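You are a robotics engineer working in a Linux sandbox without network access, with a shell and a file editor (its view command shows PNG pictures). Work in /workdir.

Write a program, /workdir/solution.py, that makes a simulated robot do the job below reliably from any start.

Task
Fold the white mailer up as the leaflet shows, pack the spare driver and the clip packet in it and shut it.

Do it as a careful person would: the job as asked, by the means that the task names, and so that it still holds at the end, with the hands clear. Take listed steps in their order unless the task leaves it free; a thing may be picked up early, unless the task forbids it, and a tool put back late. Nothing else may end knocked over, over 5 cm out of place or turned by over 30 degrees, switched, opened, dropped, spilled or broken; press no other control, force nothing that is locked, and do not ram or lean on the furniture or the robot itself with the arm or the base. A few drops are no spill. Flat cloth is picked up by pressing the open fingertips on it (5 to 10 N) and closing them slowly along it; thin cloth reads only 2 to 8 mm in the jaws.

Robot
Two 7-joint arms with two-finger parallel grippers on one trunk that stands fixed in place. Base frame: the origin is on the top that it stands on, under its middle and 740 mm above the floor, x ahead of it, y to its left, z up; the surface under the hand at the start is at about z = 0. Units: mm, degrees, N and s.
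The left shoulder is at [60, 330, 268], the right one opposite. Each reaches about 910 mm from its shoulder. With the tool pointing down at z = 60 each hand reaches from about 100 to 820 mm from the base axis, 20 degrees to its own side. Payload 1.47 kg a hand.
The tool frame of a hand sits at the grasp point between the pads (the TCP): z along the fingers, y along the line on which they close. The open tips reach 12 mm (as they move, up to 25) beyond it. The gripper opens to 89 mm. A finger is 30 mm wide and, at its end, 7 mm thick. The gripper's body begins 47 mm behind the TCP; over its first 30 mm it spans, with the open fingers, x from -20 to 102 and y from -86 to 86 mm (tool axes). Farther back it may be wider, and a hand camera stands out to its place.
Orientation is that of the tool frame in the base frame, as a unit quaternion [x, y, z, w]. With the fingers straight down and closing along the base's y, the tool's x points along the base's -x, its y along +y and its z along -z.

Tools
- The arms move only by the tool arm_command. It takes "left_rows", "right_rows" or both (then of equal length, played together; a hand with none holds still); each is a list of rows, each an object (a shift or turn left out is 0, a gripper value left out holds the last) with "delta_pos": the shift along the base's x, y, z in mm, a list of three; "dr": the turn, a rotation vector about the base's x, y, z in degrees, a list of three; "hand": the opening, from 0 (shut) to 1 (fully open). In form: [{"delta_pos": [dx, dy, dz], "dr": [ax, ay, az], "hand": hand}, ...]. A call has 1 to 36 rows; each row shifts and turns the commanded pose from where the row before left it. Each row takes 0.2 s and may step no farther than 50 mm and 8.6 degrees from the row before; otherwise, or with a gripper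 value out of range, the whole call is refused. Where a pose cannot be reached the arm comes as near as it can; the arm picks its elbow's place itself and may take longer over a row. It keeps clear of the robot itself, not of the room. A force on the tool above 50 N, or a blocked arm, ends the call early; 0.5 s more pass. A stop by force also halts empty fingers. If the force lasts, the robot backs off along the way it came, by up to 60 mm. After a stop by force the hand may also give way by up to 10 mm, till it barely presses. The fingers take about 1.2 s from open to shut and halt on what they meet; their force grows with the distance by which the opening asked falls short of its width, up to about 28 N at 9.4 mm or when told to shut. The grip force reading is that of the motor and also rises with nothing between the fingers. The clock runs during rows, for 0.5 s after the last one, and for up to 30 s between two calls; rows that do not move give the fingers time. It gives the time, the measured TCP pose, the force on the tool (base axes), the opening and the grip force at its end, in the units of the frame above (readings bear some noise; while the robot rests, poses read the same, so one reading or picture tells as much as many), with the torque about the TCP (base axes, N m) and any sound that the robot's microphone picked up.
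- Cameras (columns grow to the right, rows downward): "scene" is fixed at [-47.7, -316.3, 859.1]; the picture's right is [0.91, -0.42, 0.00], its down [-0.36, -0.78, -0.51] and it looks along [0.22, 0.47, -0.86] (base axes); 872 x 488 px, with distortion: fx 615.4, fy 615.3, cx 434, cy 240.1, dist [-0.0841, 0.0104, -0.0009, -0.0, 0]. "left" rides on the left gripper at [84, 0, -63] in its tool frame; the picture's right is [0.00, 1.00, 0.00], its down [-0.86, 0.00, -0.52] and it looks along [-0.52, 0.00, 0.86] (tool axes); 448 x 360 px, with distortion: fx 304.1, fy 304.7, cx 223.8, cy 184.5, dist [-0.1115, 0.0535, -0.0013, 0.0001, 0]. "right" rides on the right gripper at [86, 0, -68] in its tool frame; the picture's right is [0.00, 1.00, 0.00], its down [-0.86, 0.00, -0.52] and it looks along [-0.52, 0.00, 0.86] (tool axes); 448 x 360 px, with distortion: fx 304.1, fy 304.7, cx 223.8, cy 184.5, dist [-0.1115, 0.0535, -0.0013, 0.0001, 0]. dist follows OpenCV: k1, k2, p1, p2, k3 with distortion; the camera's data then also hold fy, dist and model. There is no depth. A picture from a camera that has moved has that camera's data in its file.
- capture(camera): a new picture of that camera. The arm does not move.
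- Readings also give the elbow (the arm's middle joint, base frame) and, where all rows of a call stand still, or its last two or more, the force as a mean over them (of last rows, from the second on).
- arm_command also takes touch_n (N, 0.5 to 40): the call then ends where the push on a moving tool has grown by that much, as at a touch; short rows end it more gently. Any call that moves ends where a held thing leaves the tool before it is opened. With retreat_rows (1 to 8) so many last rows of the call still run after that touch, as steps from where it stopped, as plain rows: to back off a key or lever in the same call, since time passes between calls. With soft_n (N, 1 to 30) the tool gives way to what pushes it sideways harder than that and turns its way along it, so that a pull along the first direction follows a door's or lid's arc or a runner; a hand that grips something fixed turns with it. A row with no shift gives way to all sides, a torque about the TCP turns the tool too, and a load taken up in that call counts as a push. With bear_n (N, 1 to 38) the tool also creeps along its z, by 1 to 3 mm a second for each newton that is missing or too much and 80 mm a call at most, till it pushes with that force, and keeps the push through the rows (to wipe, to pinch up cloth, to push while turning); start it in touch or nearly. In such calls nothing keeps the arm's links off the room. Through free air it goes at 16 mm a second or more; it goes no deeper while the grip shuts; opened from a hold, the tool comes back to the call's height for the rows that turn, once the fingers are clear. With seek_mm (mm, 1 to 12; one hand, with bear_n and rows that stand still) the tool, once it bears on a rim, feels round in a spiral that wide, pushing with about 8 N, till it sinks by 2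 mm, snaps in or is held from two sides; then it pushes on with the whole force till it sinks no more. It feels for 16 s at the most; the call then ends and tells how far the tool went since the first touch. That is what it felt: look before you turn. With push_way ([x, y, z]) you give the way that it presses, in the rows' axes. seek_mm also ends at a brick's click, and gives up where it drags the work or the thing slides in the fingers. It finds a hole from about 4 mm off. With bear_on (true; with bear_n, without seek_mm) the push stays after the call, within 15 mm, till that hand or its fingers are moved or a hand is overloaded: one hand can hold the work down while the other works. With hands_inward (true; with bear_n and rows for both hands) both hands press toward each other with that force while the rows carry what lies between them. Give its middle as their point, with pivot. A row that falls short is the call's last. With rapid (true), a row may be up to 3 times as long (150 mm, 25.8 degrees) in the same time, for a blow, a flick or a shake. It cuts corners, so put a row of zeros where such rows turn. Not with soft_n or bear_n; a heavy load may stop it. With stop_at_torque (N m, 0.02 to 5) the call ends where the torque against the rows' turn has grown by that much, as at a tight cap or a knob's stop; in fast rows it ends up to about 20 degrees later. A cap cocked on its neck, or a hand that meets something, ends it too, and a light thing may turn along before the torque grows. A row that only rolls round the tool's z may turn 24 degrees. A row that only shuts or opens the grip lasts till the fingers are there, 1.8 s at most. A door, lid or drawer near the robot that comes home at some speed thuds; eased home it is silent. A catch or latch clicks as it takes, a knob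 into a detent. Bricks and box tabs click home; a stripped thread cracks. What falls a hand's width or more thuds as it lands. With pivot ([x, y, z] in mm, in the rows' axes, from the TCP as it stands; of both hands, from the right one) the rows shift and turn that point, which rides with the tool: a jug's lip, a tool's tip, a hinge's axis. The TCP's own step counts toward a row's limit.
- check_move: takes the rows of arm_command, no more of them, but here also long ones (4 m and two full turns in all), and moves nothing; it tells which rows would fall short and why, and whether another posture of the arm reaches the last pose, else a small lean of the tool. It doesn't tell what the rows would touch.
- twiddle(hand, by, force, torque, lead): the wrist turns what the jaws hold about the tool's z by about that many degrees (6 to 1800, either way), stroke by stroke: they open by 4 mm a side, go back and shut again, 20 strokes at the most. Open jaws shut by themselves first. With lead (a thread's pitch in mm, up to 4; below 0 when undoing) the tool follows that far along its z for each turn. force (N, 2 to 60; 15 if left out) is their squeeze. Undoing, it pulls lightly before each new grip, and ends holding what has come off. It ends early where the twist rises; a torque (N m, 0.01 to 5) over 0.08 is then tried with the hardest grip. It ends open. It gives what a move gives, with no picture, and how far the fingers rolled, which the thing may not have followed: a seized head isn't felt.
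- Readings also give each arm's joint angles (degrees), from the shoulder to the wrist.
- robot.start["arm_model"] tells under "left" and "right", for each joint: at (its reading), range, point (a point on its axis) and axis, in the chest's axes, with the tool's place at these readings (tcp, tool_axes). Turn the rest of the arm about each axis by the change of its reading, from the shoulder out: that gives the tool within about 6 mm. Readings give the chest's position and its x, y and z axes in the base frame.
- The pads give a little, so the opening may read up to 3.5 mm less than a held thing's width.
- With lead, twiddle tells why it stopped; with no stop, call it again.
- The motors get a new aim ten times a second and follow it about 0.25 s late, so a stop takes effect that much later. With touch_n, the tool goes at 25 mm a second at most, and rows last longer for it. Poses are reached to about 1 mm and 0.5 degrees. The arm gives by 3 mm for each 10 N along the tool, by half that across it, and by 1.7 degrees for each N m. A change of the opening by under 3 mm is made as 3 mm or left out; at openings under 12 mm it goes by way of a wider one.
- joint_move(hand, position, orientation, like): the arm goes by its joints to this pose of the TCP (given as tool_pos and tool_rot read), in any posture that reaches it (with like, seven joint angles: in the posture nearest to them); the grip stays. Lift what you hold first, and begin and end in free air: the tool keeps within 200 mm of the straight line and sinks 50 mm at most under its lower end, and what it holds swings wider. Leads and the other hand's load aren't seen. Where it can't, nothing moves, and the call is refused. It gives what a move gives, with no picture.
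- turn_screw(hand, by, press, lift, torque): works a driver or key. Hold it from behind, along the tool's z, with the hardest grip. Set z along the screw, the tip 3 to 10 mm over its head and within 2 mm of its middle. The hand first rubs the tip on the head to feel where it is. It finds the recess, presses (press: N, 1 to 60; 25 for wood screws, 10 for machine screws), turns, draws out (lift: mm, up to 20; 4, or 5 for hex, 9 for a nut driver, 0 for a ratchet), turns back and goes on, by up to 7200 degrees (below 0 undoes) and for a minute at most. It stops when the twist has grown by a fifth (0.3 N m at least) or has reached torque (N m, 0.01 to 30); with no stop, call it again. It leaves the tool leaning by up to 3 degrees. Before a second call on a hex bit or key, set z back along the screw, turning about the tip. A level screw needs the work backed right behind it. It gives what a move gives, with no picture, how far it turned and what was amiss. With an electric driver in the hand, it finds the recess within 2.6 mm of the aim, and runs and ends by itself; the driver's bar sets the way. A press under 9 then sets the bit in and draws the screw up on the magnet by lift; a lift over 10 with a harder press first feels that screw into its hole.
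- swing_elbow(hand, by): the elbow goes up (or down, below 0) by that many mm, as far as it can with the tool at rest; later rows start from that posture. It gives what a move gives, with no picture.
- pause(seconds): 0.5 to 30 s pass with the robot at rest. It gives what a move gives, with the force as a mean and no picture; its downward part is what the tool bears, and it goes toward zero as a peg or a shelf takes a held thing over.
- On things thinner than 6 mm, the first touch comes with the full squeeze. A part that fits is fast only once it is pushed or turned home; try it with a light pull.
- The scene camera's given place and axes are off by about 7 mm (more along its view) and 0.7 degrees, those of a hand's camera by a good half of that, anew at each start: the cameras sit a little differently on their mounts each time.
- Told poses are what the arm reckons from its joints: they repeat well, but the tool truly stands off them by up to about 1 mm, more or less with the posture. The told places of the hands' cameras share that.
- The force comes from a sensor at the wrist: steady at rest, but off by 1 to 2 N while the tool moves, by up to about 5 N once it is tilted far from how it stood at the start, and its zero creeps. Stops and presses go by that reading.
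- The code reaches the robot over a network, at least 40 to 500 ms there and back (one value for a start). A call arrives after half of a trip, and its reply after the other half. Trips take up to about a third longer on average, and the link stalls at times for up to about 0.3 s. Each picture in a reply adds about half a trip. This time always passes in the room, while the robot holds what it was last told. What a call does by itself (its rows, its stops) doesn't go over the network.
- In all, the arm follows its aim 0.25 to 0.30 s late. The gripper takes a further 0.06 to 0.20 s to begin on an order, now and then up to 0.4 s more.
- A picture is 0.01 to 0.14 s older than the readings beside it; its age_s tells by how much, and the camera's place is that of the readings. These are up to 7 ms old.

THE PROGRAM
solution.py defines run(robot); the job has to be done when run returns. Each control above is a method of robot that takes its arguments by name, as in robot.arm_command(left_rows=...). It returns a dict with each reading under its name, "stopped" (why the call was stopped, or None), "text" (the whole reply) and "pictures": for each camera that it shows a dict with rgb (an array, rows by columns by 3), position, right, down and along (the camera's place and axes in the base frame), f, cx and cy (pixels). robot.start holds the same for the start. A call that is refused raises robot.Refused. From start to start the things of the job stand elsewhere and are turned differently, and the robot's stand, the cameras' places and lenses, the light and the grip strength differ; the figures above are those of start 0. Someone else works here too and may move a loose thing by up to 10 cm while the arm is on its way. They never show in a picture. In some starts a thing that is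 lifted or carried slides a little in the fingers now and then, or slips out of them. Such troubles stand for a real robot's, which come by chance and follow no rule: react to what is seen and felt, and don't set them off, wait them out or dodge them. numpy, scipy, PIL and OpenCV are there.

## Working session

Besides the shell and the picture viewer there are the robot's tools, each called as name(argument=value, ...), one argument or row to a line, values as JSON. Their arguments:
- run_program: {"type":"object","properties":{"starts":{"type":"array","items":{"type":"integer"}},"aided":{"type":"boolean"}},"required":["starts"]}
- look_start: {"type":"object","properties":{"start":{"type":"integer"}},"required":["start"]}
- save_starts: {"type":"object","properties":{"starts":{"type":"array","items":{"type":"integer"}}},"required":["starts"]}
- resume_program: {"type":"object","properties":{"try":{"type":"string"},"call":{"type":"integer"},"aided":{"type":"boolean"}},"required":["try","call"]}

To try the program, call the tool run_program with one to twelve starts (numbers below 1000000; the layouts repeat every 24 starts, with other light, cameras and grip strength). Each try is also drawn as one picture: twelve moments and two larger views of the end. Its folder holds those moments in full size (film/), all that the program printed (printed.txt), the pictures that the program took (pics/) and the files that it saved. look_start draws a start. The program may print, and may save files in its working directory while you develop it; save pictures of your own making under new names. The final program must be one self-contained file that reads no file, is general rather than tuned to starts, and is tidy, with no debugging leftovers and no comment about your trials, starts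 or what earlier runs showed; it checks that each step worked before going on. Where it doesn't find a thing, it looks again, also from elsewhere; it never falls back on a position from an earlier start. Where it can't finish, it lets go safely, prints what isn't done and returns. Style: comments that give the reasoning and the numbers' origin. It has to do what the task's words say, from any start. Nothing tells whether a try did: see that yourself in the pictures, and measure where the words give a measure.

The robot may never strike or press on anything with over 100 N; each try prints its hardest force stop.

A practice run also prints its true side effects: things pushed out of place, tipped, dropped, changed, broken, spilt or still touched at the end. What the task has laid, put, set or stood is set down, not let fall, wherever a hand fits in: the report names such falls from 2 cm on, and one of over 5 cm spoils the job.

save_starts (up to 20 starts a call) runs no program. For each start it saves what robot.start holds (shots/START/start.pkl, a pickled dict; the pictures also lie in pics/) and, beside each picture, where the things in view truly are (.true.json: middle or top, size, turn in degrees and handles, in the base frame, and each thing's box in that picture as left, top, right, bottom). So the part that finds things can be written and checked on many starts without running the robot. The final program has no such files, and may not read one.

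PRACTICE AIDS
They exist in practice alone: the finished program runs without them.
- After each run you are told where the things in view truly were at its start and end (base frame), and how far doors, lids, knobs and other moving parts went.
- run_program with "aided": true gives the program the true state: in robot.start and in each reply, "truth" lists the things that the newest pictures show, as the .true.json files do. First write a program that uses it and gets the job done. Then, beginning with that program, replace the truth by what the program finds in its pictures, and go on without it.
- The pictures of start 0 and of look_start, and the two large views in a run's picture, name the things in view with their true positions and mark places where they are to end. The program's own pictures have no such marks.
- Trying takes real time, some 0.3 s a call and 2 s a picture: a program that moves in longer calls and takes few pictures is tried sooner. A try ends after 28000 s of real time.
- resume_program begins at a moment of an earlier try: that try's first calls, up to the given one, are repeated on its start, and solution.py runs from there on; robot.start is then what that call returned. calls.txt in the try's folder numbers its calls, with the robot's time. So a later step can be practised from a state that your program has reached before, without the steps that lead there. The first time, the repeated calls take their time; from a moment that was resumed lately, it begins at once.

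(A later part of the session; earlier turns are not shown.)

```bash
cd /workdir && cat plan.py hands.py
```

```text
# ------------------------------------------------------------------ choosing places

# The mailer is folded at `work`. Flat, it is too long for that place, so its back wall is raised at `staging`,
# with the hand of side `holder` on its floor.
Plan = namedtuple('Plan', 'work staging holder')
BEST_PLACE = Frame(305, 0, -90)     # far enough out for both arms to point down, front wall toward the robot


def room_to_fold(scene, work):
    """Room at the poses in which the hands come nearest to the leaflet, the robot or their limits."""
    flaps = work.place(np.array([(-220, 0, 0), (220, 0, 0), (0, -120, 0), (0, 60, 0)]))
    room = min(scene.table_margin(flaps), scene.leaflet_gap(scene.mailer_balls(work, back=56))) / 12
    for side in (1, -1):
        box = work.side(side)
        ears = ear_ways(box, 79 if side == leaflet_side(scene, work) else 60)
        pry = edge_way(hinge_frame(box, ('inner', 1), camera=-90), 73, 0)
        for ways in ([*ears[0][::2], *ears[1][3::2]], [pry, *roll_ways(box)[4::3]], wing_ways(box)[::3]):
            if room > 0.25:
                room = min(room, scene.room(SIDE_HAND[side], [ways[0].at_height(HIGH), *ways]).room)
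    return room


def leaflet_side(scene, work):
    return 1 if scene.leaflet.frame and work.local(scene.leaflet.frame.at(0, 0))[0] > 0 else -1


def room_to_raise(scene, box):
    room = scene.leaflet_gap(scene.mailer_balls(box.side(1), tuck=40)) / 12
    hinge = hinge_frame(box, 'tuck', 30)
    ways = straddle_ways(hinge, TUCK, 50)
    ways = [ways[0].at_height(HIGH), *ways[1:], *[lifted(ways[-1], hinge, WALL + LID, a) for a in (45, 88)]]
    if room > 0.25:
        lifting = scene.room(SIDE_HAND[-box.mirror], ways)
        room = min(room, lifting.room)
    if room > 0.25:
        room = min(room, scene.room(SIDE_HAND[box.mirror], [floor_way(box)], lifting.swept).room)
    return room


def room_at_front(scene, box):
    """Room for the far hand to pick up the front wall while the hand of this side holds the floor."""
    hinge = hinge_frame(box, 'front', -32, -90)
    return scene.room(SIDE_HAND[-box.mirror], approach(edge_way(hinge, WALL + 8, 0)),
                      hand_balls(brace_way(box))).room


def plan_places(scene):
    places = [Frame(BEST_PLACE.x + x, y, BEST_PLACE.yaw + yaw) for x, y, yaw in sorted(
        itertools.product((-20, -10, 0, 20, 45, 70), range(-200, 201, 40), range(-40, 41, 10)),
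        key=lambda step: np.abs(step) @ (1.5, 1, 3))]
    work = choose(((room_to_fold(scene, place), place) for place in places), 'fold the mailer', 0.45)
    near = leaflet_side(scene, work)
    places = [Frame(*work.at(x, y)[:2], work.yaw, holder)
              for y, x, holder in itertools.product((-150, -170, -190, -120), (0, -50 * near), (-near, near))]
    staging = choose(((room_to_raise(scene, place), place) for place in places), 'raise the back wall')
    return Plan(work, staging.side(1), staging.mirror)


def plan_route(scene, goal):
    """Frames on the way of the flat blank: straight, or sideways first if it would brush the leaflet."""
    start = scene.mailer.frame
    steps = vec(goal.x - start.x, goal.y - start.y, wrap(goal.yaw - start.yaw))
    routes = [[Frame(*(start[:3] + steps * t - vec(bend * 4 * t * (1 - t), 0, 0))) for t in np.arange(1, 7) / 6]
              for bend in (0, 30, 60, 90)]
    gaps = [min(scene.leaflet_gap(scene.mailer_balls(frame)) for frame in route) for route in routes]
    return routes[np.argmax(np.minimum(gaps, 10))]


def short_of(route):
    """The route changed so that it ends 40 mm early, where the flat tuck flap is well clear of the leaflet."""
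    step = -heading(route[-1].yaw + 90) * 40 / len(route)
    return [Frame(*(frame[:3] + step * (index + 1))) for index, frame in enumerate(route)]


def holders(scene, hand, hinge, handle, swept):
    """Ways to hold the blank down in line with a flap while the other arm, which sweeps `swept`, picks that up."""
    for aside, lean, behind, toward, flip in itertools.product(
            (0, 20, -20, 40, -40), (22, 0, 32), handle.behind, range(0, 360, 30), (0, 180)):
        way = over(hinge.way(-behind, aside, 0, toward + flip, toward, lean), CARD)
        yield scene.room(hand, approach(way), swept, *scene.item_balls(), start=scene.rest[hand]).room, way


def grips_on_blank(scene, route):
    """Flap, hand, place on the crease and holder with which the blank can be picked up and drawn along a route."""
    blank = scene.mailer.frame
    for flap, handle in HANDLES.items():
        for along, hand, camera in itertools.product(handle.offsets, HANDS, (90, -90)):
            hinge = hinge_frame(blank, flap, along, camera)
            ways = straddle_ways(hinge, handle.length, scene.mailer.angles[flap])[1:]
            if scene.mailer.angles[flap] < FLAT:
                ways[:-1] = edge_way(hinge, handle.length + 8, 0), ways[0]
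                if scene.table_margin(ways[0].point) < 5:
                    continue
            ways[:1] = approach(ways[0])
            room, _, swept = scene.room(hand, ways, *scene.item_balls())
            if room > 0.25:
                ways += [carried(ways[-1], blank, frame) for frame in route]
                room = min(room, scene.room(hand, ways, scene.idle[OTHER[hand]]).room)
            if room > 0.25:
                for holding, holder in holders(scene, OTHER[hand], hinge, handle, swept):
                    yield min(room, holding), (flap, hand, along, camera, holder)
                    if holding >= room:
                        break


def room_to_grip(scene, item, hand, way, *obstacles):
    wide = way.opened(min(OPEN, way.width + 30))
    return scene.room(hand, approach(wide), scene.idle[OTHER[hand]], *scene.item_balls(item), *obstacles).room


def packing_grips(scene, item, frame, work):
    """Hand and camera side with which an item that lies at `frame` can be taken for packing."""
    box = scene.mailer_balls(work, back=90, front=90)
    for hand, camera in itertools.product(HANDS[::1 if frame.y > 0 else -1], (0, 180)):
        yield room_to_grip(scene, item, hand, item_way(frame, item.size, camera), box), (hand, camera)


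def is_aside(scene, item, point, work, route):
    """Whether an item there is clear of the blank on its route and of the fingers round the work place."""
    radius = np.linalg.norm(item.size[:2]) / 2
    x, y, _ = work.local(point)
    return (max(abs(x) - 250, abs(y + 25) - 125) > radius + 5
            and all(gap(as_balls([point], radius), scene.mailer_balls(frame)) > 10 for frame in route))


def moves_aside(scene, item, work, route):
    """Hand, grip and new frame that bring an item out of the way, to where it can be taken for packing."""
    places = [vec(x, y, 0) for x in range(140, 560, 20) for y in range(-700, 701, 20)]
    places = [p for p in places if scene.table_margin(p) > 50 and scene.leaflet_gap(as_balls([p])) > 60
              and min(np.linalg.norm((p - arm.shoulder)[:2]) for arm in scene.body.arm.values()) > 250
              and all(gap(as_balls([p]), balls) > 75 for balls in scene.item_balls(item))
              and is_aside(scene, item, p, work, route)]
    places.sort(key=lambda p: np.linalg.norm(p - item.frame.at(0, 0)))
    for lean, camera, hand in itertools.product((14, 0, 28, -14, -28, 40, -40), (0, 180, 90, -90), HANDS):
        way = item_way(item.frame, item.size, camera, lean)
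        taking = room_to_grip(scene, item, hand, way, scene.mailer_balls())
        if taking < 0.25:
            continue
        for place, yaw in itertools.product(places[:40:4], range(0, 360, 45)):
            frame = Frame(*place[:2], yaw)
            room = min(taking, room_to_grip(scene, item, hand, carried(way, item.frame, frame), scene.mailer_balls()))
            if room > 0.25 and any(packing > 0.7 for packing, _ in packing_grips(scene, item, frame, work)):
                yield room, (hand, way, frame)
                if room == taking:
                    break


def viewpoints(scene, target):
    """Hands and poses from which a point on the table is seen 20 degrees off the vertical, between the fingers."""
    for camera, hand in itertools.product((0, 90, -90, 45, -45, 180), HANDS[::1 if target[1] > 0 else -1]):
        way = Way(target + heading(camera) * 50 + UP * (HIGH + 20), attitude(camera), OPEN)
        if scene.room(hand, [way], scene.idle[OTHER[hand]]).room > 0.6:
            yield hand, way


# ------------------------------------------------------------------ handling

Hold = namedtuple('Hold', 'name end')       # what a hand holds, and what it has to do before it can rise


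class Worker:
    """The skills that the steps share: getting about, looking, holding down, picking up."""

    def __init__(self, robot):
        self.body = Body(robot)
        self.scene = Scene(self.body)
        self.mailer = self.scene.mailer
        self.holds = {}

    def box(self, side):
        return self.mailer.frame.side(side)

    # -------------------------------------------------------------- getting about

    def rise(self, hand, high=HIGH):
        if hand in self.holds:
            self.holds.pop(hand).end()
        if self.body.aim[hand].point[2] < high - 15:
            self.body.go(hand, self.body.aim[hand].at_height(high), speed=220)

    def posture(self, hand, ways, start=None):
        joints = self.scene.posture(hand, ways, np.vstack([MAST, self.body.balls(OTHER[hand])]), start).joints
        if joints is None:
            raise Trouble('a pose is out of reach')
        return joints

    def hover(self, hand, way, *later):
        """Go high above a waypoint, in a posture that also serves for the later ones."""
        self.rise(hand)
        if abs(self.body.aim[hand].width - way.width) > 1:
            self.body.grip(hand, way.width)
        ways = [*approach(way), *later]
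        self.body.swing(hand, ways[0], self.posture(hand, ways, self.body.joints(hand)))

    def travel(self, hand, way, *later):
        self.hover(hand, way, *later)
        self.body.go(hand, way, speed=200)

    def park(self, hand):
        if np.linalg.norm(self.body.aim[hand].point - parked(hand).point) > 1:
            self.hover(hand, parked(hand))

    def let_go(self):
        """Get both hands clear from wherever a step was broken off, the one that holds the mailer last."""
        for hand in sorted(HANDS, key=lambda h: h in self.holds):
            with contextlib.suppress(Trouble):
                aim = self.body.aim[hand]
                if hand not in self.holds and aim.point[2] < HIGH - 15:
                    self.body.grip(hand, min(OPEN, self.body.width(hand) + 16))
                    self.body.go(hand, self.body.aim[hand].shifted(-aim.rot[:, 2] * 45), speed=50)
            with contextlib.suppress(Trouble):
                self.rise(hand)
        for hand in HANDS * 2:      # one may have to make way before the other can go
            with contextlib.suppress(Trouble):
                self.park(hand)

    # -------------------------------------------------------------- looking

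    def glances(self, target, count):
        """Yields views of a point on the table from up to `count` sides."""
        for hand, way in itertools.islice(viewpoints(self.scene, target), count):
            self.park(OTHER[hand])
            self.hover(hand, way)
            yield self.scene.view(hand)

    def find(self, item):
        """Look for an item where it was last seen, then all over the table."""
        targets = [vec(x, s * y, 0) for x, y in ((280, 170), (30, 190), (300, 460), (60, 560), (480, 200))
                   for s in (1, -1)]
        if item.frame:
            last = item.frame.at(0, 0)
            targets = sorted([last, *targets], key=lambda target: np.linalg.norm(target - last))
        for count, target in itertools.product((1, 3), targets):
            if self.scene.table_margin(target) > -60:
                if any(self.scene.spot(item, [view]) for view in self.glances(target, count)):
                    return
        raise Trouble(f'the {item.name} was not found')

    def look(self, hand, *creases):
        """Measure the mailer's place and some of its creases from where a hand is."""
        if not self.scene.track([self.scene.view(hand)], creases):
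            raise Trouble('the mailer is not as expected')

    def inspect(self, side, camera, *creases):
        """The same from above, with the camera beside the mailer (0) or before it (-90)."""
        hand, box = SIDE_HAND[side], self.box(side)
        self.hover(hand, box.way(*((95, 0) if camera == 0 else (60, -15)), HIGH, camera, width=OPEN))
        self.look(hand, *creases)

    # -------------------------------------------------------------- holding

    def hold(self, hand, way, newtons, brace=0, name='down'):
        """Press fingertips on flat card; `brace` is a sideways force against the push that is to come."""
        body = self.body
        if self.holds.get(hand, [None])[0] == name != 'down':
            return
        self.travel(hand, over(way, CARD + 8))
        free = body.force(hand)
        self.holds[hand] = Hold(name, lambda: None)
        body.go(hand, body.aim[hand].shifted(-UP * 10), speed=50)
        if not body.push(hand, -UP, newtons * 0.8, 30, free):
            raise Trouble('the holding hand found no table')
        body.press(hand, brace - UP * newtons, free)

    def pin(self, side):
        self.hold(SIDE_HAND[side], pin_way(self.box(side)), 30, name='pin')

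    def clamp(self, side):
        """Hold the box by a finished side wall, which is three layers thick."""
        body, hand, box = self.body, SIDE_HAND[side], self.box(side)
        above, astride = clamp_ways(box)

        def end():
            body.grip(hand, above.width)
            body.go(hand, above, side_way(box, 200, -38, 110, above.width, forward=10))

        if self.holds.get(hand, [None])[0] == 'clamp':
            return
        self.travel(hand, above, astride)
        body.go(hand, astride, touch_n=10)
        self.holds[hand] = Hold('clamp', end)
        if not 2 * CARD < body.grip(hand, 0) < 4.5 * CARD:
            raise Trouble('the side wall is not in the jaws')

    # -------------------------------------------------------------- flaps

    def pry(self, hand, hinge, flap):
        """From above its edge, lift a flap by pushing on that edge and rising; gives the crease's frame as felt."""
        body, length, load = self.body, HANDLES[flap].length, HANDLES[flap].load
        inward = -heading(hinge.bearing(0))

        def back_of(way):
            return hinge.local(way.point) - vec(FINGER, 0, 0)

        body.go(hand, edge_way(hinge, length + 8, 10), speed=200)
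        free = body.force(hand)
        body.go(hand, edge_way(hinge, length + 8, 1), speed=40)
        body.push(hand, -UP, 2.5, 8, free)
        table = back_of(body.measured(hand))[2] + 0.1
        body.go(hand, edge_way(hinge, length + 8, table), edge_way(hinge, length - 1, table), speed=30)
        if not (body.push(hand, inward, load * 0.45, 12, free)
                and body.press(hand, inward * load - UP, free) @ inward > load * 0.6):
            raise Trouble('the edge of the flap was not felt')
        crease = back_of(body.measured(hand))[0] - length
        radius = back_of(body.aim[hand])[0] - crease       # less than the flap's length: that keeps up the push
        body.go(hand, *[lifted(body.aim[hand], hinge, radius, angle) for angle in range(10, 61, 10)], speed=60)
        held = np.linalg.norm(body.force(hand) - free) > load * 0.25
        hinge = Frame(*hinge.at(crease, 0)[:2], hinge.yaw, hinge.mirror)
        body.go(hand, edge_way(hinge, length * 0.75, length * 0.8), edge_way(hinge, length + 8, length * 0.6),
                edge_way(hinge, length + 8, length + 5), speed=60)
        if not held:
            raise Trouble('the flap slid off the finger')
        return hinge

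    def take_flap(self, hand, hinge, flap, angle=0):
        """Pinch a flap that no longer lies flat, upright."""
        ways = straddle_ways(hinge, HANDLES[flap].length, angle)
        self.body.go(hand, *ways[:2], speed=100)
        self.body.go(hand, *ways[2:], speed=60)
        self.pinch(hand)
        return self.body.aim[hand]

    def pinch(self, hand, layers=1):
        if abs(self.body.grip(hand, 0) - layers * CARD - 0.5) > CARD * 0.65:
            raise Trouble('the flap is not in the jaws')

    # -------------------------------------------------------------- items

    def pick(self, item, hand, way):
        """Take an item, after a last look from just above it; 7 mm of squeeze make about 20 N."""
        body, wide = self.body, way.opened(min(OPEN, way.width + 30))
        self.travel(hand, wide.shifted(UP * 45), wide)
        if not item.lies_in(self.scene.view(hand)):
            raise Trouble(f'the {item.name} has been moved')
        body.go(hand, wide.shifted(UP * 22))
        body.go(hand, wide, touch_n=8)
        body.grip(hand, way.width - 7)
        self.check_held(item, hand, way)

    def check_held(self, item, hand, way):
        if abs(self.body.width(hand) - way.width) > 4.5:
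            raise Trouble(f'the {item.name} is not in the jaws')

    def carry(self, item, hand, *ways):
        """Bring the item in the hand to the first waypoint, at the least height at which the way is free."""
        body, arm = self.body, self.body.arm[hand]
        obstacles = np.vstack([MAST, body.balls(OTHER[hand]), self.scene.mailer_balls()])
        for high in (100, 160, HIGH):
            path = [*approach(ways[0], high), *ways[1:]]
            begin, end = arm.solve(body.aim[hand].at_height(high), body.joints(hand)), self.posture(hand, path)
            if begin is not None and all(
                    self.scene.clearance(balls, obstacles) > 22 and balls[4:, 2].min() > 60
                    for balls in (arm.balls(joints, OPEN) for joints in np.linspace(begin, end, 12)[1:-1])):
                break
        self.rise(hand, high)
        self.check_held(item, hand, ways[0])
        body.swing(hand, path[0], end)
        body.go(hand, ways[0].opened(body.aim[hand].width))
        self.check_held(item, hand, ways[0])

    def set_down(self, item, hand, way, clear):
        """Lower the item in the hand until it stands, which should be at `way`, and open the jaws by `clear`."""
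        body = self.body
        low = way.opened(body.aim[hand].width)
        body.go(hand, low.shifted(UP * 14), speed=50)
        body.touches(hand, low.shifted(-UP * 3), 4)
        self.check_held(item, hand, way)
        body.grip(hand, min(OPEN, way.width + clear))

    def shift(self, item, hand, grip, ways, clear):
        """Take an item to the last of `ways`; if that can't be done while it is still held, put it back."""
        self.pick(item, hand, grip)
        try:
            self.carry(item, hand, *ways)
            self.set_down(item, hand, ways[-1], clear)
        except Trouble:
            if self.body.width(hand) > grip.width - 4.5:
                self.carry(item, hand, grip.shifted(UP * 40), grip)
                self.set_down(item, hand, grip, 30)
            raise
```

```bash
cd /workdir && cat job.py
```

```text
# ------------------------------------------------------------------ the job

ATTEMPTS = 3


class Job(Worker):
    """The steps of the leaflet. Each begins from what is seen, so that it can be done again if its check fails."""

    def __init__(self, robot):
        super().__init__(robot)
        self.plan = None
        self.near = 1           # the side of the mailer that is nearer to the leaflet

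    def steps(self):
        driver, clips = self.scene.items
        return [('find the things', self.survey),
                ('draw the blank out', self.fetch),
                ('fold up the back wall', self.fold_back),
                ('fold up the front wall', self.fold_front),
                ('fold in the first ears', lambda: self.fold_ears(self.near)),
                ('fold in the other ears', lambda: self.fold_ears(-self.near)),
                ('roll the first side wall in', lambda: self.fold_side(self.near, self.stand_walls)),
                ('roll the other side wall in', lambda: self.fold_side(-self.near, self.clamp)),
                ('pack the spare driver', lambda: self.pack(driver, self.near)),
                ('pack the clip packet', lambda: self.pack(clips, -self.near)),
                ('fold in the first wing', lambda: self.fold_wing(self.near)),
                ('fold in the other wing', lambda: self.fold_wing(-self.near)),
                ('fold the tuck flap', lambda: self.fold_tuck(-self.near)),
                ('shut the lid', lambda: self.shut_lid(-self.near))]

    def survey(self):
        """Each hand looks at its end of the table and, from four sides, at the middle."""
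        views, central = [], []
        for hand in HANDS:
            self.rise(hand, HIGH + 40)
        outside = {h: Way(vec(290, -s * 540, HIGH + 50), attitude(0), OPEN) for s, h in SIDE_HAND.items()}
        for hand in HANDS:
            self.hover(hand, outside[hand])
            views.append(self.scene.view(hand))
        for s, hand in SIDE_HAND.items():
            for x, y, camera in ((270, 120, 90), (280, 40, 0), (230, -60, -90), (270, 0, 180)):
                self.hover(hand, Way(vec(x, -s * y, HIGH + 30), attitude(-s * camera), OPEN))
                views.append(self.scene.view(hand))
            central.append(views[-3])
            self.park(hand)
        self.scene.survey(views, central)
        for item in self.scene.items:
            if not item.frame:
                self.find(item)
        self.plan = plan_places(self.scene)
        self.near = leaflet_side(self.scene, self.plan.work)

    def find_blank(self, *creases):
        views = []
        for view in self.glances(self.mailer.frame.at(0, 110), 3):
            views.append(view)
            if self.scene.track(views, creases):
                return
        raise Trouble('the mailer was not found')

    def put_aside(self, item, route):
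        """Move an item if it is in the way or can't be taken for packing where it lies; tells whether it did."""
        scene, work = self.scene, self.plan.work
        if (is_aside(scene, item, item.frame.at(0, 0), work, route)
                and any(room > 0.5 for room, _ in packing_grips(scene, item, item.frame, work))):
            return False
        hand, grip, frame = choose(moves_aside(scene, item, work, route), f'take the {item.name}')
        goal = carried(grip, item.frame, frame)
        item.doubted = True
        self.park(OTHER[hand])
        self.shift(item, hand, grip, [goal.shifted(UP * 40), goal], 30)
        item.frame = frame
        return True

    def make_way(self, item, route):
        for _ in range(3):
            if item.doubted:
                self.find(item)
            if not self.put_aside(item, route):
                return
        raise Trouble(f'the {item.name} is still in the way')

    def fetch(self):
        """Bring the flat blank to the staging place, and leave its tuck flap raised as a handle."""
        staging, work = self.plan.staging, self.plan.work
        for _ in range(4):
            route = plan_route(self.scene, staging)
            for item in self.scene.items:
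                self.make_way(item, [self.mailer.frame, *route, Frame(*np.mean([staging[:3], work[:3]], axis=0))])
            self.find_blank(*[flap for flap in HANDLES if self.mailer.angles[flap]])
            blank = self.mailer.frame
            if (np.linalg.norm(staging.local(blank.at(0, 0))) < 12 and abs(wrap(blank.yaw - staging.yaw)) < 4
                    and self.mailer.angles['tuck'] > 25):
                return
            self.draw_blank(route)
        raise Trouble('the blank does not come to its place')

    def draw_blank(self, route):
        """The fingers slide on flat card as easily as the card on the table, so it is drawn by a raised flap."""
        body = self.body
        flap, hand, along, camera, holder = choose(grips_on_blank(self.scene, route), 'pick up the blank')
        if flap != 'tuck' and self.mailer.angles['tuck'] < FLAT:
            route = short_of(route)
        handle, angle = HANDLES[flap], self.mailer.angles[flap]
        planned = hinge_frame(self.mailer.frame, flap, along, camera)
        self.park(OTHER[hand])
        self.hover(hand, edge_way(planned, handle.length * cos(angle) + 8, 10),
                   *[hinge_frame(f, flap, along, camera).way(0, 0, PINCH, 90) for f in (self.mailer.frame, *route)])
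        self.hold(OTHER[hand], holder, 25, heading(planned.bearing(0)) * handle.load * 0.3)
        self.look(hand)
        blank = self.mailer.frame
        hinge = hinge_frame(blank, flap, along, camera)
        if np.linalg.norm(planned.local(hinge.at(0, 0))) > 8:
            raise Trouble('the blank has been moved')
        if angle < FLAT:
            self.mailer.angles[flap] = FLAT
            hinge = self.pry(hand, hinge, flap)
        else:
            body.go(hand, straddle_ways(hinge, handle.length, angle)[0].at_height(HIGH))
        self.mailer.angles[flap] = 50
        grip = self.take_flap(hand, hinge, flap, angle).shifted(UP * 6)
        body.go(hand, grip)
        self.park(OTHER[hand])
        body.go(hand, *[carried(grip, blank, frame) for frame in route], speed=100, spin=25)
        self.mailer.frame = route[-1]
        # The jaws follow the flap as it springs back, or it would push the blank away.
        body.go(hand, carried(hinge.way(28, 0, grip.point[2], 90, width=26), blank, route[-1]), speed=25)

    def fold_back(self):
        """Lift back wall and lid together by the tuck flap, go on to the work place, and crease the wall there.

        A crease that is held for some seconds keeps 0.58 of its angle, so the wall is taken to its stop at 136.
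        """
        body, side, work = self.body, self.plan.holder, self.plan.work
        hand, radius = SIDE_HAND[-side], WALL + LID
        box = self.box(side)
        hinge, angle = hinge_frame(box, 'tuck', 30), self.mailer.angles['tuck']
        ways = straddle_ways(hinge, TUCK, angle)
        self.park(OTHER[hand])
        self.hover(hand, *ways, lifted(ways[-1], hinge, radius, 88))
        self.hold(OTHER[hand], floor_way(box), 20)
        grip = self.take_flap(hand, hinge, 'tuck', angle).shifted(UP * 5)
        body.go(hand, *[lifted(grip, hinge, radius, a) for a in range(8, 89, 8)], speed=120)
        body.wait(2)
        body.go(hand, *[lifted(grip, hinge, radius, a) for a in range(80, 55, -8)], speed=120)
        del self.holds[OTHER[hand]]
        body.go(OTHER[hand], body.aim[OTHER[hand]].at_height(60), box.way(130, -12, 160, 0))
        body.go(hand, carried(body.aim[hand], box, work), speed=80)
        grip, self.mailer.frame = carried(grip, box, work), work
        box = self.box(side)
        hinge = hinge_frame(box, 'tuck', 30)

        def over_floor(angle):
            # Past the vertical the hand leans along, or the tuck flap would be bent back too far.
            way = lifted(grip, hinge, radius, angle).shifted(-heading(box.bearing(90)) * max(0, angle - 90) * 0.1)
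            return swung(way, way.point - UP * PINCH, heading(box.yaw) * max(0, angle - 104) / 2)

        self.pin(side)
        body.go(hand, *map(over_floor, range(64, 121, 8)), speed=120)
        body.go(hand, *map(over_floor, (128, 136, 141)), speed=50)
        body.wait(8)
        body.go(hand, *map(over_floor, range(136, 79, -8)), speed=120)
        body.grip(hand, 60)
        self.mailer.angles.update(back=79, tuck=5)
        self.inspect(-side, 0, 'back')
        self.expect('the back wall', 'back', 65)

    def expect(self, what, crease, least):
        if self.mailer.angles[crease] < least:
            raise Trouble(f'{what} stands at only {self.mailer.angles[crease]:.0f} degrees')

    def fold_front(self):
        """Pick the front wall up by its edge, then push it over to 130 degrees with the side of a finger."""
        body = self.body
        side = choose(((room_at_front(self.scene, self.box(s)), s) for s in (-self.near, self.near)),
                      'raise the front wall')
        hand, box = SIDE_HAND[-side], self.box(side)
        if self.mailer.angles['front'] < FLAT:
            self.park(hand)
            self.hold(OTHER[hand], brace_way(box), 28, heading(box.bearing(-90)) * 6)
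            hinge = hinge_frame(box, 'front', -32, -90)
            self.hover(hand, edge_way(hinge, WALL + 8, 10))
            self.pry(hand, hinge, 'front')
            self.mailer.angles['front'] = 27
        self.pin(side)

        def at(y, z):
            return box.way(-32, y, z, 180)

        sweep = [at(-HALF_WIDTH - 42 * cos(a) - FINGER, CARD + 42 * sin(a)) for a in range(90, 143, 13)]
        if body.aim[hand].point[2] > 100:
            self.travel(hand, at(-128, 80), *sweep)
        body.go(hand, at(-128, 80), at(-128, 10), at(-118, 14), at(-100, 28), at(-60, 40), speed=90)
        body.go(hand, *sweep, speed=60)
        body.wait(5)
        body.go(hand, *sweep[::-1], at(-85, 42), at(-85, 80), speed=60)
        self.mailer.angles['front'] = 74
        self.inspect(-side, 0, 'front', 'back')
        self.expect('the front wall', 'front', 62)

    def fold_ears(self, side):
        body, hand = self.body, SIDE_HAND[side]
        self.pin(-side)
        front, back, away = ear_ways(self.box(side), self.mailer.angles['back'])
        self.travel(hand, *front, *back)
        for ways in (front, back):
            body.go(hand, *ways, speed=70)
            body.wait(3)
        body.go(hand, *away, speed=70)
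        ears = ('front ear', side), ('back ear', side)
        self.mailer.angles.update(dict.fromkeys(ears, 85), front=64, back=64)
        self.inspect(side, 0, 'front', 'back', *ears)
        for ear in ears:
            self.expect('an ear', ear, 70)

    def stand_walls(self, side):
        """Draw front and back wall upright by the ears of one side, and keep them so by pinching both ears."""
        body, hand, box = self.body, SIDE_HAND[side], self.box(side)

        def at(y, z, lean):
            return side_way(box, EAR_X + 0.5, y, z, 30, forward=lean)

        self.pin(-side)
        self.travel(hand, at(32, 85, 0), at(0, 10, 27))
        for wall, lean in ((1, 0), (-1, 27)):
            body.go(hand, at(wall * 32, 29, lean), speed=80)
            body.grip(hand, 0)
            crease = box.at(0, wall * HALF_WIDTH, CARD / 2)
            body.go(hand, *[swung(body.aim[hand], crease, heading(box.yaw) * wall * a) for a in (9, 18, 27)], speed=40)
            body.wait(1)
            body.grip(hand, 30)
        body.go(hand, at(1, 27, 8))
        free = body.force(hand)
        body.grip(hand, 0)
        # The ears' tips stand 12 mm above the floor; pressing them down on it turns both walls upright.
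        floor = body.measured(hand).point[2] - 11.8
        for _ in range(14):
            height = body.measured(hand).point[2] - floor
            if height < 0.7:
                break
            self.sink(hand, min(3, height * 0.6), free)
        body.press(hand, -UP * 5, free)
        self.holds[hand] = Hold('ears', lambda: body.grip(hand, 30))

    def sink(self, hand, depth, free):
        """Go down, giving way to what pushes sideways."""
        step = (self.body.force(hand) - free) * vec(1, 1, 0) / 8 - UP * depth
        self.body.go(hand, self.body.aim[hand].shifted(step), speed=30)

    def fold_side(self, side, steady):
        """Crease the end of a side flap, roll the flap over the ears and press its tab into the slot."""
        body, hand, flap = self.body, SIDE_HAND[side], ('inner', 1)
        steady(-side)
        self.inspect(side, -90)
        box = self.box(side)
        hinge = hinge_frame(box, flap, 0, -90)
        self.hover(hand, edge_way(hinge, HANDLES[flap].length + 8, 10), *roll_ways(box))
        hinge = self.pry(hand, hinge, flap)
        hinge = Frame(*hinge.at(0, 14)[:2], hinge.yaw, hinge.mirror)
        grip = self.take_flap(hand, hinge, flap)
        arc = [lifted(grip, hinge, HANDLES[flap].length, a) for a in range(12, 85, 12)]
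        body.go(hand, *arc, speed=80)
        body.wait(2)
        body.go(hand, *arc[:2:-1], speed=80)
        body.grip(hand, 30)
        body.go(hand, body.aim[hand].at_height(135))
        body.go(hand, *roll_ways(box), speed=80)
        clicks = body.clicks
        for squeeze in (7, 0):
            # The tab snaps in at about 20 N; 38 N set the top of the wall square.
            body.grip(hand, squeeze)
            for _ in range(12):
                lack = 38 - body.force(hand)[2]
                if lack < 3:
                    break
                self.sink(hand, min(3, lack / 3), 0)
            body.wait(3)
            body.go(hand, body.aim[hand].at_height(body.measured(hand).point[2] + 1))
            if body.clicks > clicks:
                break
        body.grip(hand, 40)
        body.go(hand, body.aim[hand].at_height(60), box.way(80, -14, 110, -90, width=40))
        if body.clicks == clicks:
            raise Trouble('the tab of the side wall did not click home')
        self.mailer.angles.update({(name, side): 90 for name in ('outer', 'rim', 'inner', 'front ear', 'back ear')},
                                  front=90, back=90)
        self.rise(OTHER[hand])
        self.park(OTHER[hand])
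        self.inspect(side, -90)

    def pack(self, item, side):
        scene, body = self.scene, self.body
        item.doubted = True
        self.make_way(item, [])
        hand, camera = choose(packing_grips(scene, item, item.frame, self.mailer.frame), f'take the {item.name}')
        ways = packing_ways(self.box(side), item.size)
        self.park(OTHER[hand])
        self.shift(item, hand, item_way(item.frame, item.size, camera), ways, 6)
        item.frame = None
        body.go(hand, body.aim[hand].shifted(-ways[-1].rot[:, 2] * 75), speed=80)
        self.inspect(1 if hand == 'right' else -1, -90)

    def fold_wing(self, side):
        """Fold a wing flat against the lid for a second; it springs back to 96 degrees."""
        body, hand = self.body, SIDE_HAND[side]
        self.park(hand)
        self.clamp(-side)
        self.inspect(side, 0)
        box = self.box(side)
        ways = wing_ways(box)
        self.travel(hand, *ways)
        body.go(hand, *ways[1:], speed=80)
        self.pinch(hand, 2)
        body.wait(1)
        body.go(hand, *[box.way(x, y, z, 0, 0, 33, width, pad=-90)
                        for x, y, z, width in ((57, 28, 124, 30), (80, 16, 120, 44), (130, 16, 120, 44))], speed=80)
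        self.mailer.angles['wing', side] = 96
        self.inspect(side, 0, ('wing', side))
        self.expect('the wing', ('wing', side), 87)

    def fold_tuck(self, side):
        body, hand = self.body, SIDE_HAND[side]
        self.clamp(-side)
        box = self.box(side)
        # The lid gives way backward, as the hand can't lean over far enough by itself.
        bend = [tuck_way(box, -25 * t, 78 * t) for t in (0.25, 0.5, 0.75, 1)]
        self.travel(hand, tuck_way(box, 0, 0, 60), *bend, *itertools.chain(*closing_ways(box)))
        self.pinch(hand)
        body.go(hand, *bend, speed=60)
        body.wait(5)
        body.go(hand, tuck_way(box, -14, 62), tuck_way(box, -4, 45), speed=60)
        body.grip(hand, 66)
        body.go(hand, box.way(44, 32, 185, 180, width=66), box.way(44, 32, 228, 180, width=66))
        self.mailer.angles['tuck'] = 35

    def shut_lid(self, side):
        body, hand = self.body, SIDE_HAND[side]
        self.clamp(-side)
        sweep, lead, home = closing_ways(self.box(side))
        if body.aim[hand].point[2] > HIGH - 15:
            self.travel(hand, *sweep, *lead, *home)
        body.go(hand, *sweep[:3], speed=80)
        free = body.force(hand)
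        body.go(hand, *sweep[3:], speed=50)
        self.park(OTHER[hand])
        body.go(hand, *lead, *home, speed=50)
        body.push(hand, -UP, 12, 12, free)
        body.wait(5)
        body.go(hand, body.aim[hand].at_height(150))
        self.mailer.angles.update(lid=90, tuck=90)
        self.inspect(side, -90, 'lid')
        self.expect('the lid', 'lid', 86)

    def recover(self):
        self.let_go()
        if self.plan:
            self.find_blank()


def run(robot):
    job = Job(robot)
    steps = job.steps()
    for index, (name, step) in enumerate(steps):
        for attempt in range(ATTEMPTS):
            try:
                if attempt:
                    job.recover()
                step()
                break
            except Trouble as trouble:
                print(f'Could not {name}: {trouble}.')
        else:
            print('Not done:', ', '.join(name for name, _ in steps[index:]))
            break
    job.let_go()
```

```bash
cd /workdir && cat dbg.py t.py pl.py p.py
```

```text
# ---- development helpers
import pickle as _pickle, sys as _sys, time as _time, traceback as _tb
_T0 = _time.time()
TRUTH, SHOWN, LOG, LOOKS = {}, {}, [], []
np.set_printoptions(precision=1, suppress=True, linewidth=200)
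NAMES = {'front': 'front wall', 'back': 'back wall', 'lid': 'lid', 'tuck': 'tuck flap'}
for _s, _h in SIDE_HAND.items():
    NAMES.update({(a, _s): f'{_h} {b}' for a, b in (('front ear',) * 2, ('back ear',) * 2, ('wing', 'lid wing'), ('outer', 'outer wall'), ('rim', 'wall top'), ('inner', 'inner wall'))})
_ab = lambda n: ''.join(x[0] for x in n.split())


def true_frame(name='white mailer'):
    t = TRUTH[name]
    return Frame(t['centre'][0], t['centre'][1], t['yaw'])


def snapshot():
    return {n: t['now'] if 'now' in t else (*t['centre'], t['yaw'], t.get('tilt', 0)) for n, t in TRUTH.items() if n != 'inside'}


class Spy:
    def __init__(s, robot):
        s.robot = robot; s.start = robot.start; s.Refused = robot.Refused; s.sim = type(robot).__name__ == 'Sim'; s.calls = 0; s.note(robot.start)
    def note(s, r):
        s.fresh = set()
        for t in r.get('truth', []):
            n = t['name'].replace('white mailer ', ''); TRUTH[n] = t; s.fresh.add(n)
        return r
    def __getattr__(s, name):
        def call(**kw):
            r = s.note(getattr(s.robot, name)(**kw)); s.calls += 1
            extra = ' '.join(l[:200] for l in r.get('text', '').split('\n') if l and not l.startswith(('time', 'left_', 'right_', 'chest', 'left joints', 'right joints'))) if name != 'capture' else ''
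            where = [f for f in _tb.extract_stack() if f.name not in ('call', 'play', 'move', 'go', 'run', '<module>', '<lambda>', 'wrapped', '_run_code', '_run_module_as_main', '<genexpr>', '_track')]
            LOG.append(dict(n=s.calls, name=name, where='/'.join(f.name for f in where), extra=extra, truth=snapshot(), fresh=s.fresh, aim={h: tuple(JOB.body.aim[h].point) for h in HANDS},
                            r={k: v for k, v in r.items() if k.startswith(('time', 'left_', 'right_'))}))
            return r
        return call


def state():
    if 'white mailer' not in TRUTH: return f"#{JOB.body.robot.calls} {JOB.body.reading['time']:.0f}s"
    m = TRUTH['white mailer']
    return ' '.join([f"#{JOB.body.robot.calls} {JOB.body.reading['time']:.0f}s ({m['centre'][0]:.0f} {m['centre'][1]:.0f} {m['yaw']:.0f}{' t%d' % m['tilt'] if m['tilt'] else ''})",
                     *[f"{_ab(n)}={t['now']:.0f}" for n, t in sorted(TRUTH.items()) if abs(t.get('now', 0) - SHOWN.get(n, 0)) > 2.5 and not SHOWN.update({n: t['now']})]])


def save():
    _pickle.dump(dict(log=LOG, looks=LOOKS, marks=MARKS), open(LOGFILE, 'wb'))


MARKS = []
LOGFILE = 'log.pkl'
_view, _plain_track, _steps, _init, _run = Scene.view, Scene.track, Job.steps, Job.__init__, run


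def _logged_view(self, hand):
    v = _view(self, hand); v.index = len(LOOKS)
    LOOKS.append(dict(n=self.body.robot.calls, hand=hand, pic={**v.picture, 'rgb': cv2.imencode('.png', np.asarray(v.picture['rgb'], np.uint8))[1]}, balls=v.robot_balls, error=v.camera.error.copy(), tint=v.camera.table_tint,
                      truth=snapshot(), fresh=self.body.robot.fresh, where=LOG[-1]['where'], frame=self.mailer.frame and tuple(self.mailer.frame), angles=dict(self.mailer.angles)))
    return v


def _track(self, views, creases):
    ok = _plain_track(self, views, creases); m = self.mailer
    LOOKS[views[-1].index].update(creases=creases, ok=ok, got=(tuple(m.frame), dict(m.angles)), views=[v.index for v in views])
    if TRUE_TRACK and m.angles['back'] > 10:
        m.frame = true_frame(); m.angles.update({c: TRUTH[NAMES[c]]['now'] for c in creases if NAMES[c] in self.body.robot.fresh}); return True
    return ok


def memory(job):
    s = job.scene
    return dict(cams={h: (c.error.tolist(), float(c.table_tint)) for h, c in s.cameras.items()}, frame=tuple(map(float, s.mailer.frame)), angles={k: float(v) for k, v in s.mailer.angles.items()},
                leaflet=s.leaflet.frame and tuple(map(float, s.leaflet.frame)), table=s.table.tolist(), items=[(i.frame and tuple(map(float, i.frame)), i.size.tolist()) for i in s.items],
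                plan=(tuple(map(float, job.plan.work)), tuple(map(float, job.plan.staging)), job.plan.holder), near=job.near, holds={h: v.name for h, v in job.holds.items()})


def recall(job, m):
    s = job.scene
    for h, (e, t) in m['cams'].items(): s.cameras[h].error = np.array(e); s.cameras[h].table_tint = t
    s.mailer.frame = Frame(*m['frame'][:3]); s.mailer.angles = m['angles']; s.leaflet.frame = m['leaflet'] and Frame(*m['leaflet'][:3]); s.table = np.array(m['table'])
    for i, (f, z) in zip(s.items, m['items']): i.frame = f and Frame(*f[:3]); i.size = np.array(z)
    job.plan = Plan(Frame(*m['plan'][0][:3]), Frame(*m['plan'][1][:3]), m['plan'][2]); job.near = m['near']; job.let_go()


def _logged_steps(self):
    def wrap_step(index, name, step):
        def wrapped():
            try: step(); MARKS.append((index + 1, self.body.robot.calls, memory(self)))
            finally:
                print(index, state(), *([f'plan {np.array(self.plan.work[:3])} {np.array(self.plan.staging[:3])} {self.plan.holder} {self.near}'] if index == 0 and self.plan else [])); save()
                if self.body.robot.sim: print('      ', self.body.robot.robot.report()); self.body.robot.robot.draw(name)
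        return name, wrapped
    return [wrap_step(i, *s) for i, s in enumerate(_steps(self))][FIRST:LAST]


def _spied_init(self, robot):
    global JOB
    JOB = self; _init(self, Spy(robot))
    if MEMORY: recall(self, MEMORY)


def run(robot):
    try: _run(robot)
    finally:
        JOB.body.robot.capture(camera='scene'); print('end', state(), round(_time.time() - _T0)); save()


Scene.view, Scene.track, Job.steps, Job.__init__ = _logged_view, _track, _logged_steps, _spied_init
TRUE_TRACK, FIRST, LAST, MEMORY = False, 0, None, None
import sys,sim,traceback
for f in 'core vision scene ways plan hands job dbg'.split(): exec(compile(open(f+'.py').read(),f+'.py','exec'))
SETUP=dict(k=int(sys.argv[1])); LOGFILE=f'/tmp/log{sys.argv[1]}.pkl'
for l in sys.argv[2:]: exec(l)
S=sim.Sim(**SETUP)
try: run(S)
finally: S.save()
exec(open('p.py').read())
for k in map(int,sys.argv[1:]):
    S=mkscene(k); SC.clear(); t=time.time(); o=[]
    try:
        P=plan_places(S); o+=[fr(P.work),fr(P.staging),P.holder]; route=plan_route(S,P.staging); both=route+[Frame(*(np.array(P.staging[:3])*.5+np.array(P.work[:3])*.5))]
        for it in S.items:
            if is_aside(S,it,it.frame.at(0,0),P.work,both) and any(r>.4 for r,_ in packing_grips(S,it,it.frame,P.work)): o.append('stay'); continue
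            h,w,F=choose(moves_aside(S,it,P.work,both),it.name); it.frame=F; o+=[h[0]+'%.0f/%.0f'%(np.degrees(np.arccos(-w.rot[2,2])),w.width)+fr(F)]
        f,h,al,c,hw=choose(grips_on_blank(S,route),'blank'); o+=[f,h[0],al,c,S.mailer.frame.local(hw.point)[:2].round(),'%.0f'%np.degrees(np.arccos(-hw.rot[2,2]))]
    except Trouble as e: o.append(e)
    print(k,*o,SC,round(time.time()-t))
import pickle,sys,time,sim
for f in 'core vision scene ways plan'.split(): exec(compile(open(f+'.py').read(),f+'.py','exec'))
np.set_printoptions(precision=1,suppress=True,linewidth=200)
class R: start=pickle.load(open('shots/0/start.pkl','rb'))
def mkscene(k):
    T=sim.layout(k); S=Scene(Body(R)); g=lambda n:Frame(*T[n]['centre'][:2],T[n]['yaw']) if n in T else None
    S.mailer.frame=g('white mailer'); S.leaflet.frame=g('leaflet')
    for it in S.items: it.frame=g(it.name)
    x0,x1,y0,y1=sim.table(k); S.table=np.array([[-1,0,x0],[1,0,-x1],[0,-1,y0],[0,1,-y1]],float); return S
_choose=choose
def choose(o,w,a=.7):
    global LAST; L=[]; c=_choose((L.append(x[0]) or x for x in o),w,a); LAST=max(L); SC.append(round(float(LAST),2)); return c
SC=[]
fr=lambda F:'(%.0f,%.0f,%.0f)'%F[:3]
def detail(S,hand,ways,tag,*obs):
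    arm=S.body.arm[hand]; e,path=max(arm.postures(ways),key=lambda x:x[0],default=(0,None))
    if not path: print(tag,hand,'no path'); return
    B=[arm.balls(q,w.width) for q,w in zip(path,ways)]
    print(tag,hand[0],'ease',[int(100*arm.ease(q)) for q in path],'col %.0f mast %.0f leaf %.0f'%(min(gap(b[:4],b[14:]) for b in B),min(gap(b[4:],MAST) for b in B),min(S.leaflet_gap(b) for b in B)),[round(min(gap(b[4:],o) for b in B)) for o in obs],path[int(np.argmin([arm.ease(q) for q in path]))].round())
    return np.vstack(B)
def fold(S,work,sides=(1,-1)):
  for side in sides:
    box = work.side(side)
    ears = ear_ways(box, 79 if side == leaflet_side(S, work) else 60)
    pry = edge_way(hinge_frame(box, ('inner', 1), camera=-90), 73, 0)
    for tag,ways in zip('ear side wing front'.split(),([*ears[0][::2], *ears[1][3::2]], [pry, *roll_ways(box)[4::3]], wing_ways(box)[::3],[edge_way(hinge_frame(box.side(-side), 'front', -32, -90), 71, 0)])):
        detail(S,SIDE_HAND[side],[ways[0].at_height(HIGH), *ways],tag)
def rais(S,box):
    hinge = hinge_frame(box, 'tuck', 30)
    ways = straddle_ways(hinge, TUCK,40)
    ways = [ways[0].at_height(HIGH), *ways[1::2], *[lifted(ways[-1], hinge, WALL + LID, a) for a in (45, 88)]]
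    sw=detail(S,SIDE_HAND[-box.mirror],ways,'raise'); detail(S,SIDE_HAND[box.mirror],[floor_way(box)],'floor',sw)
```

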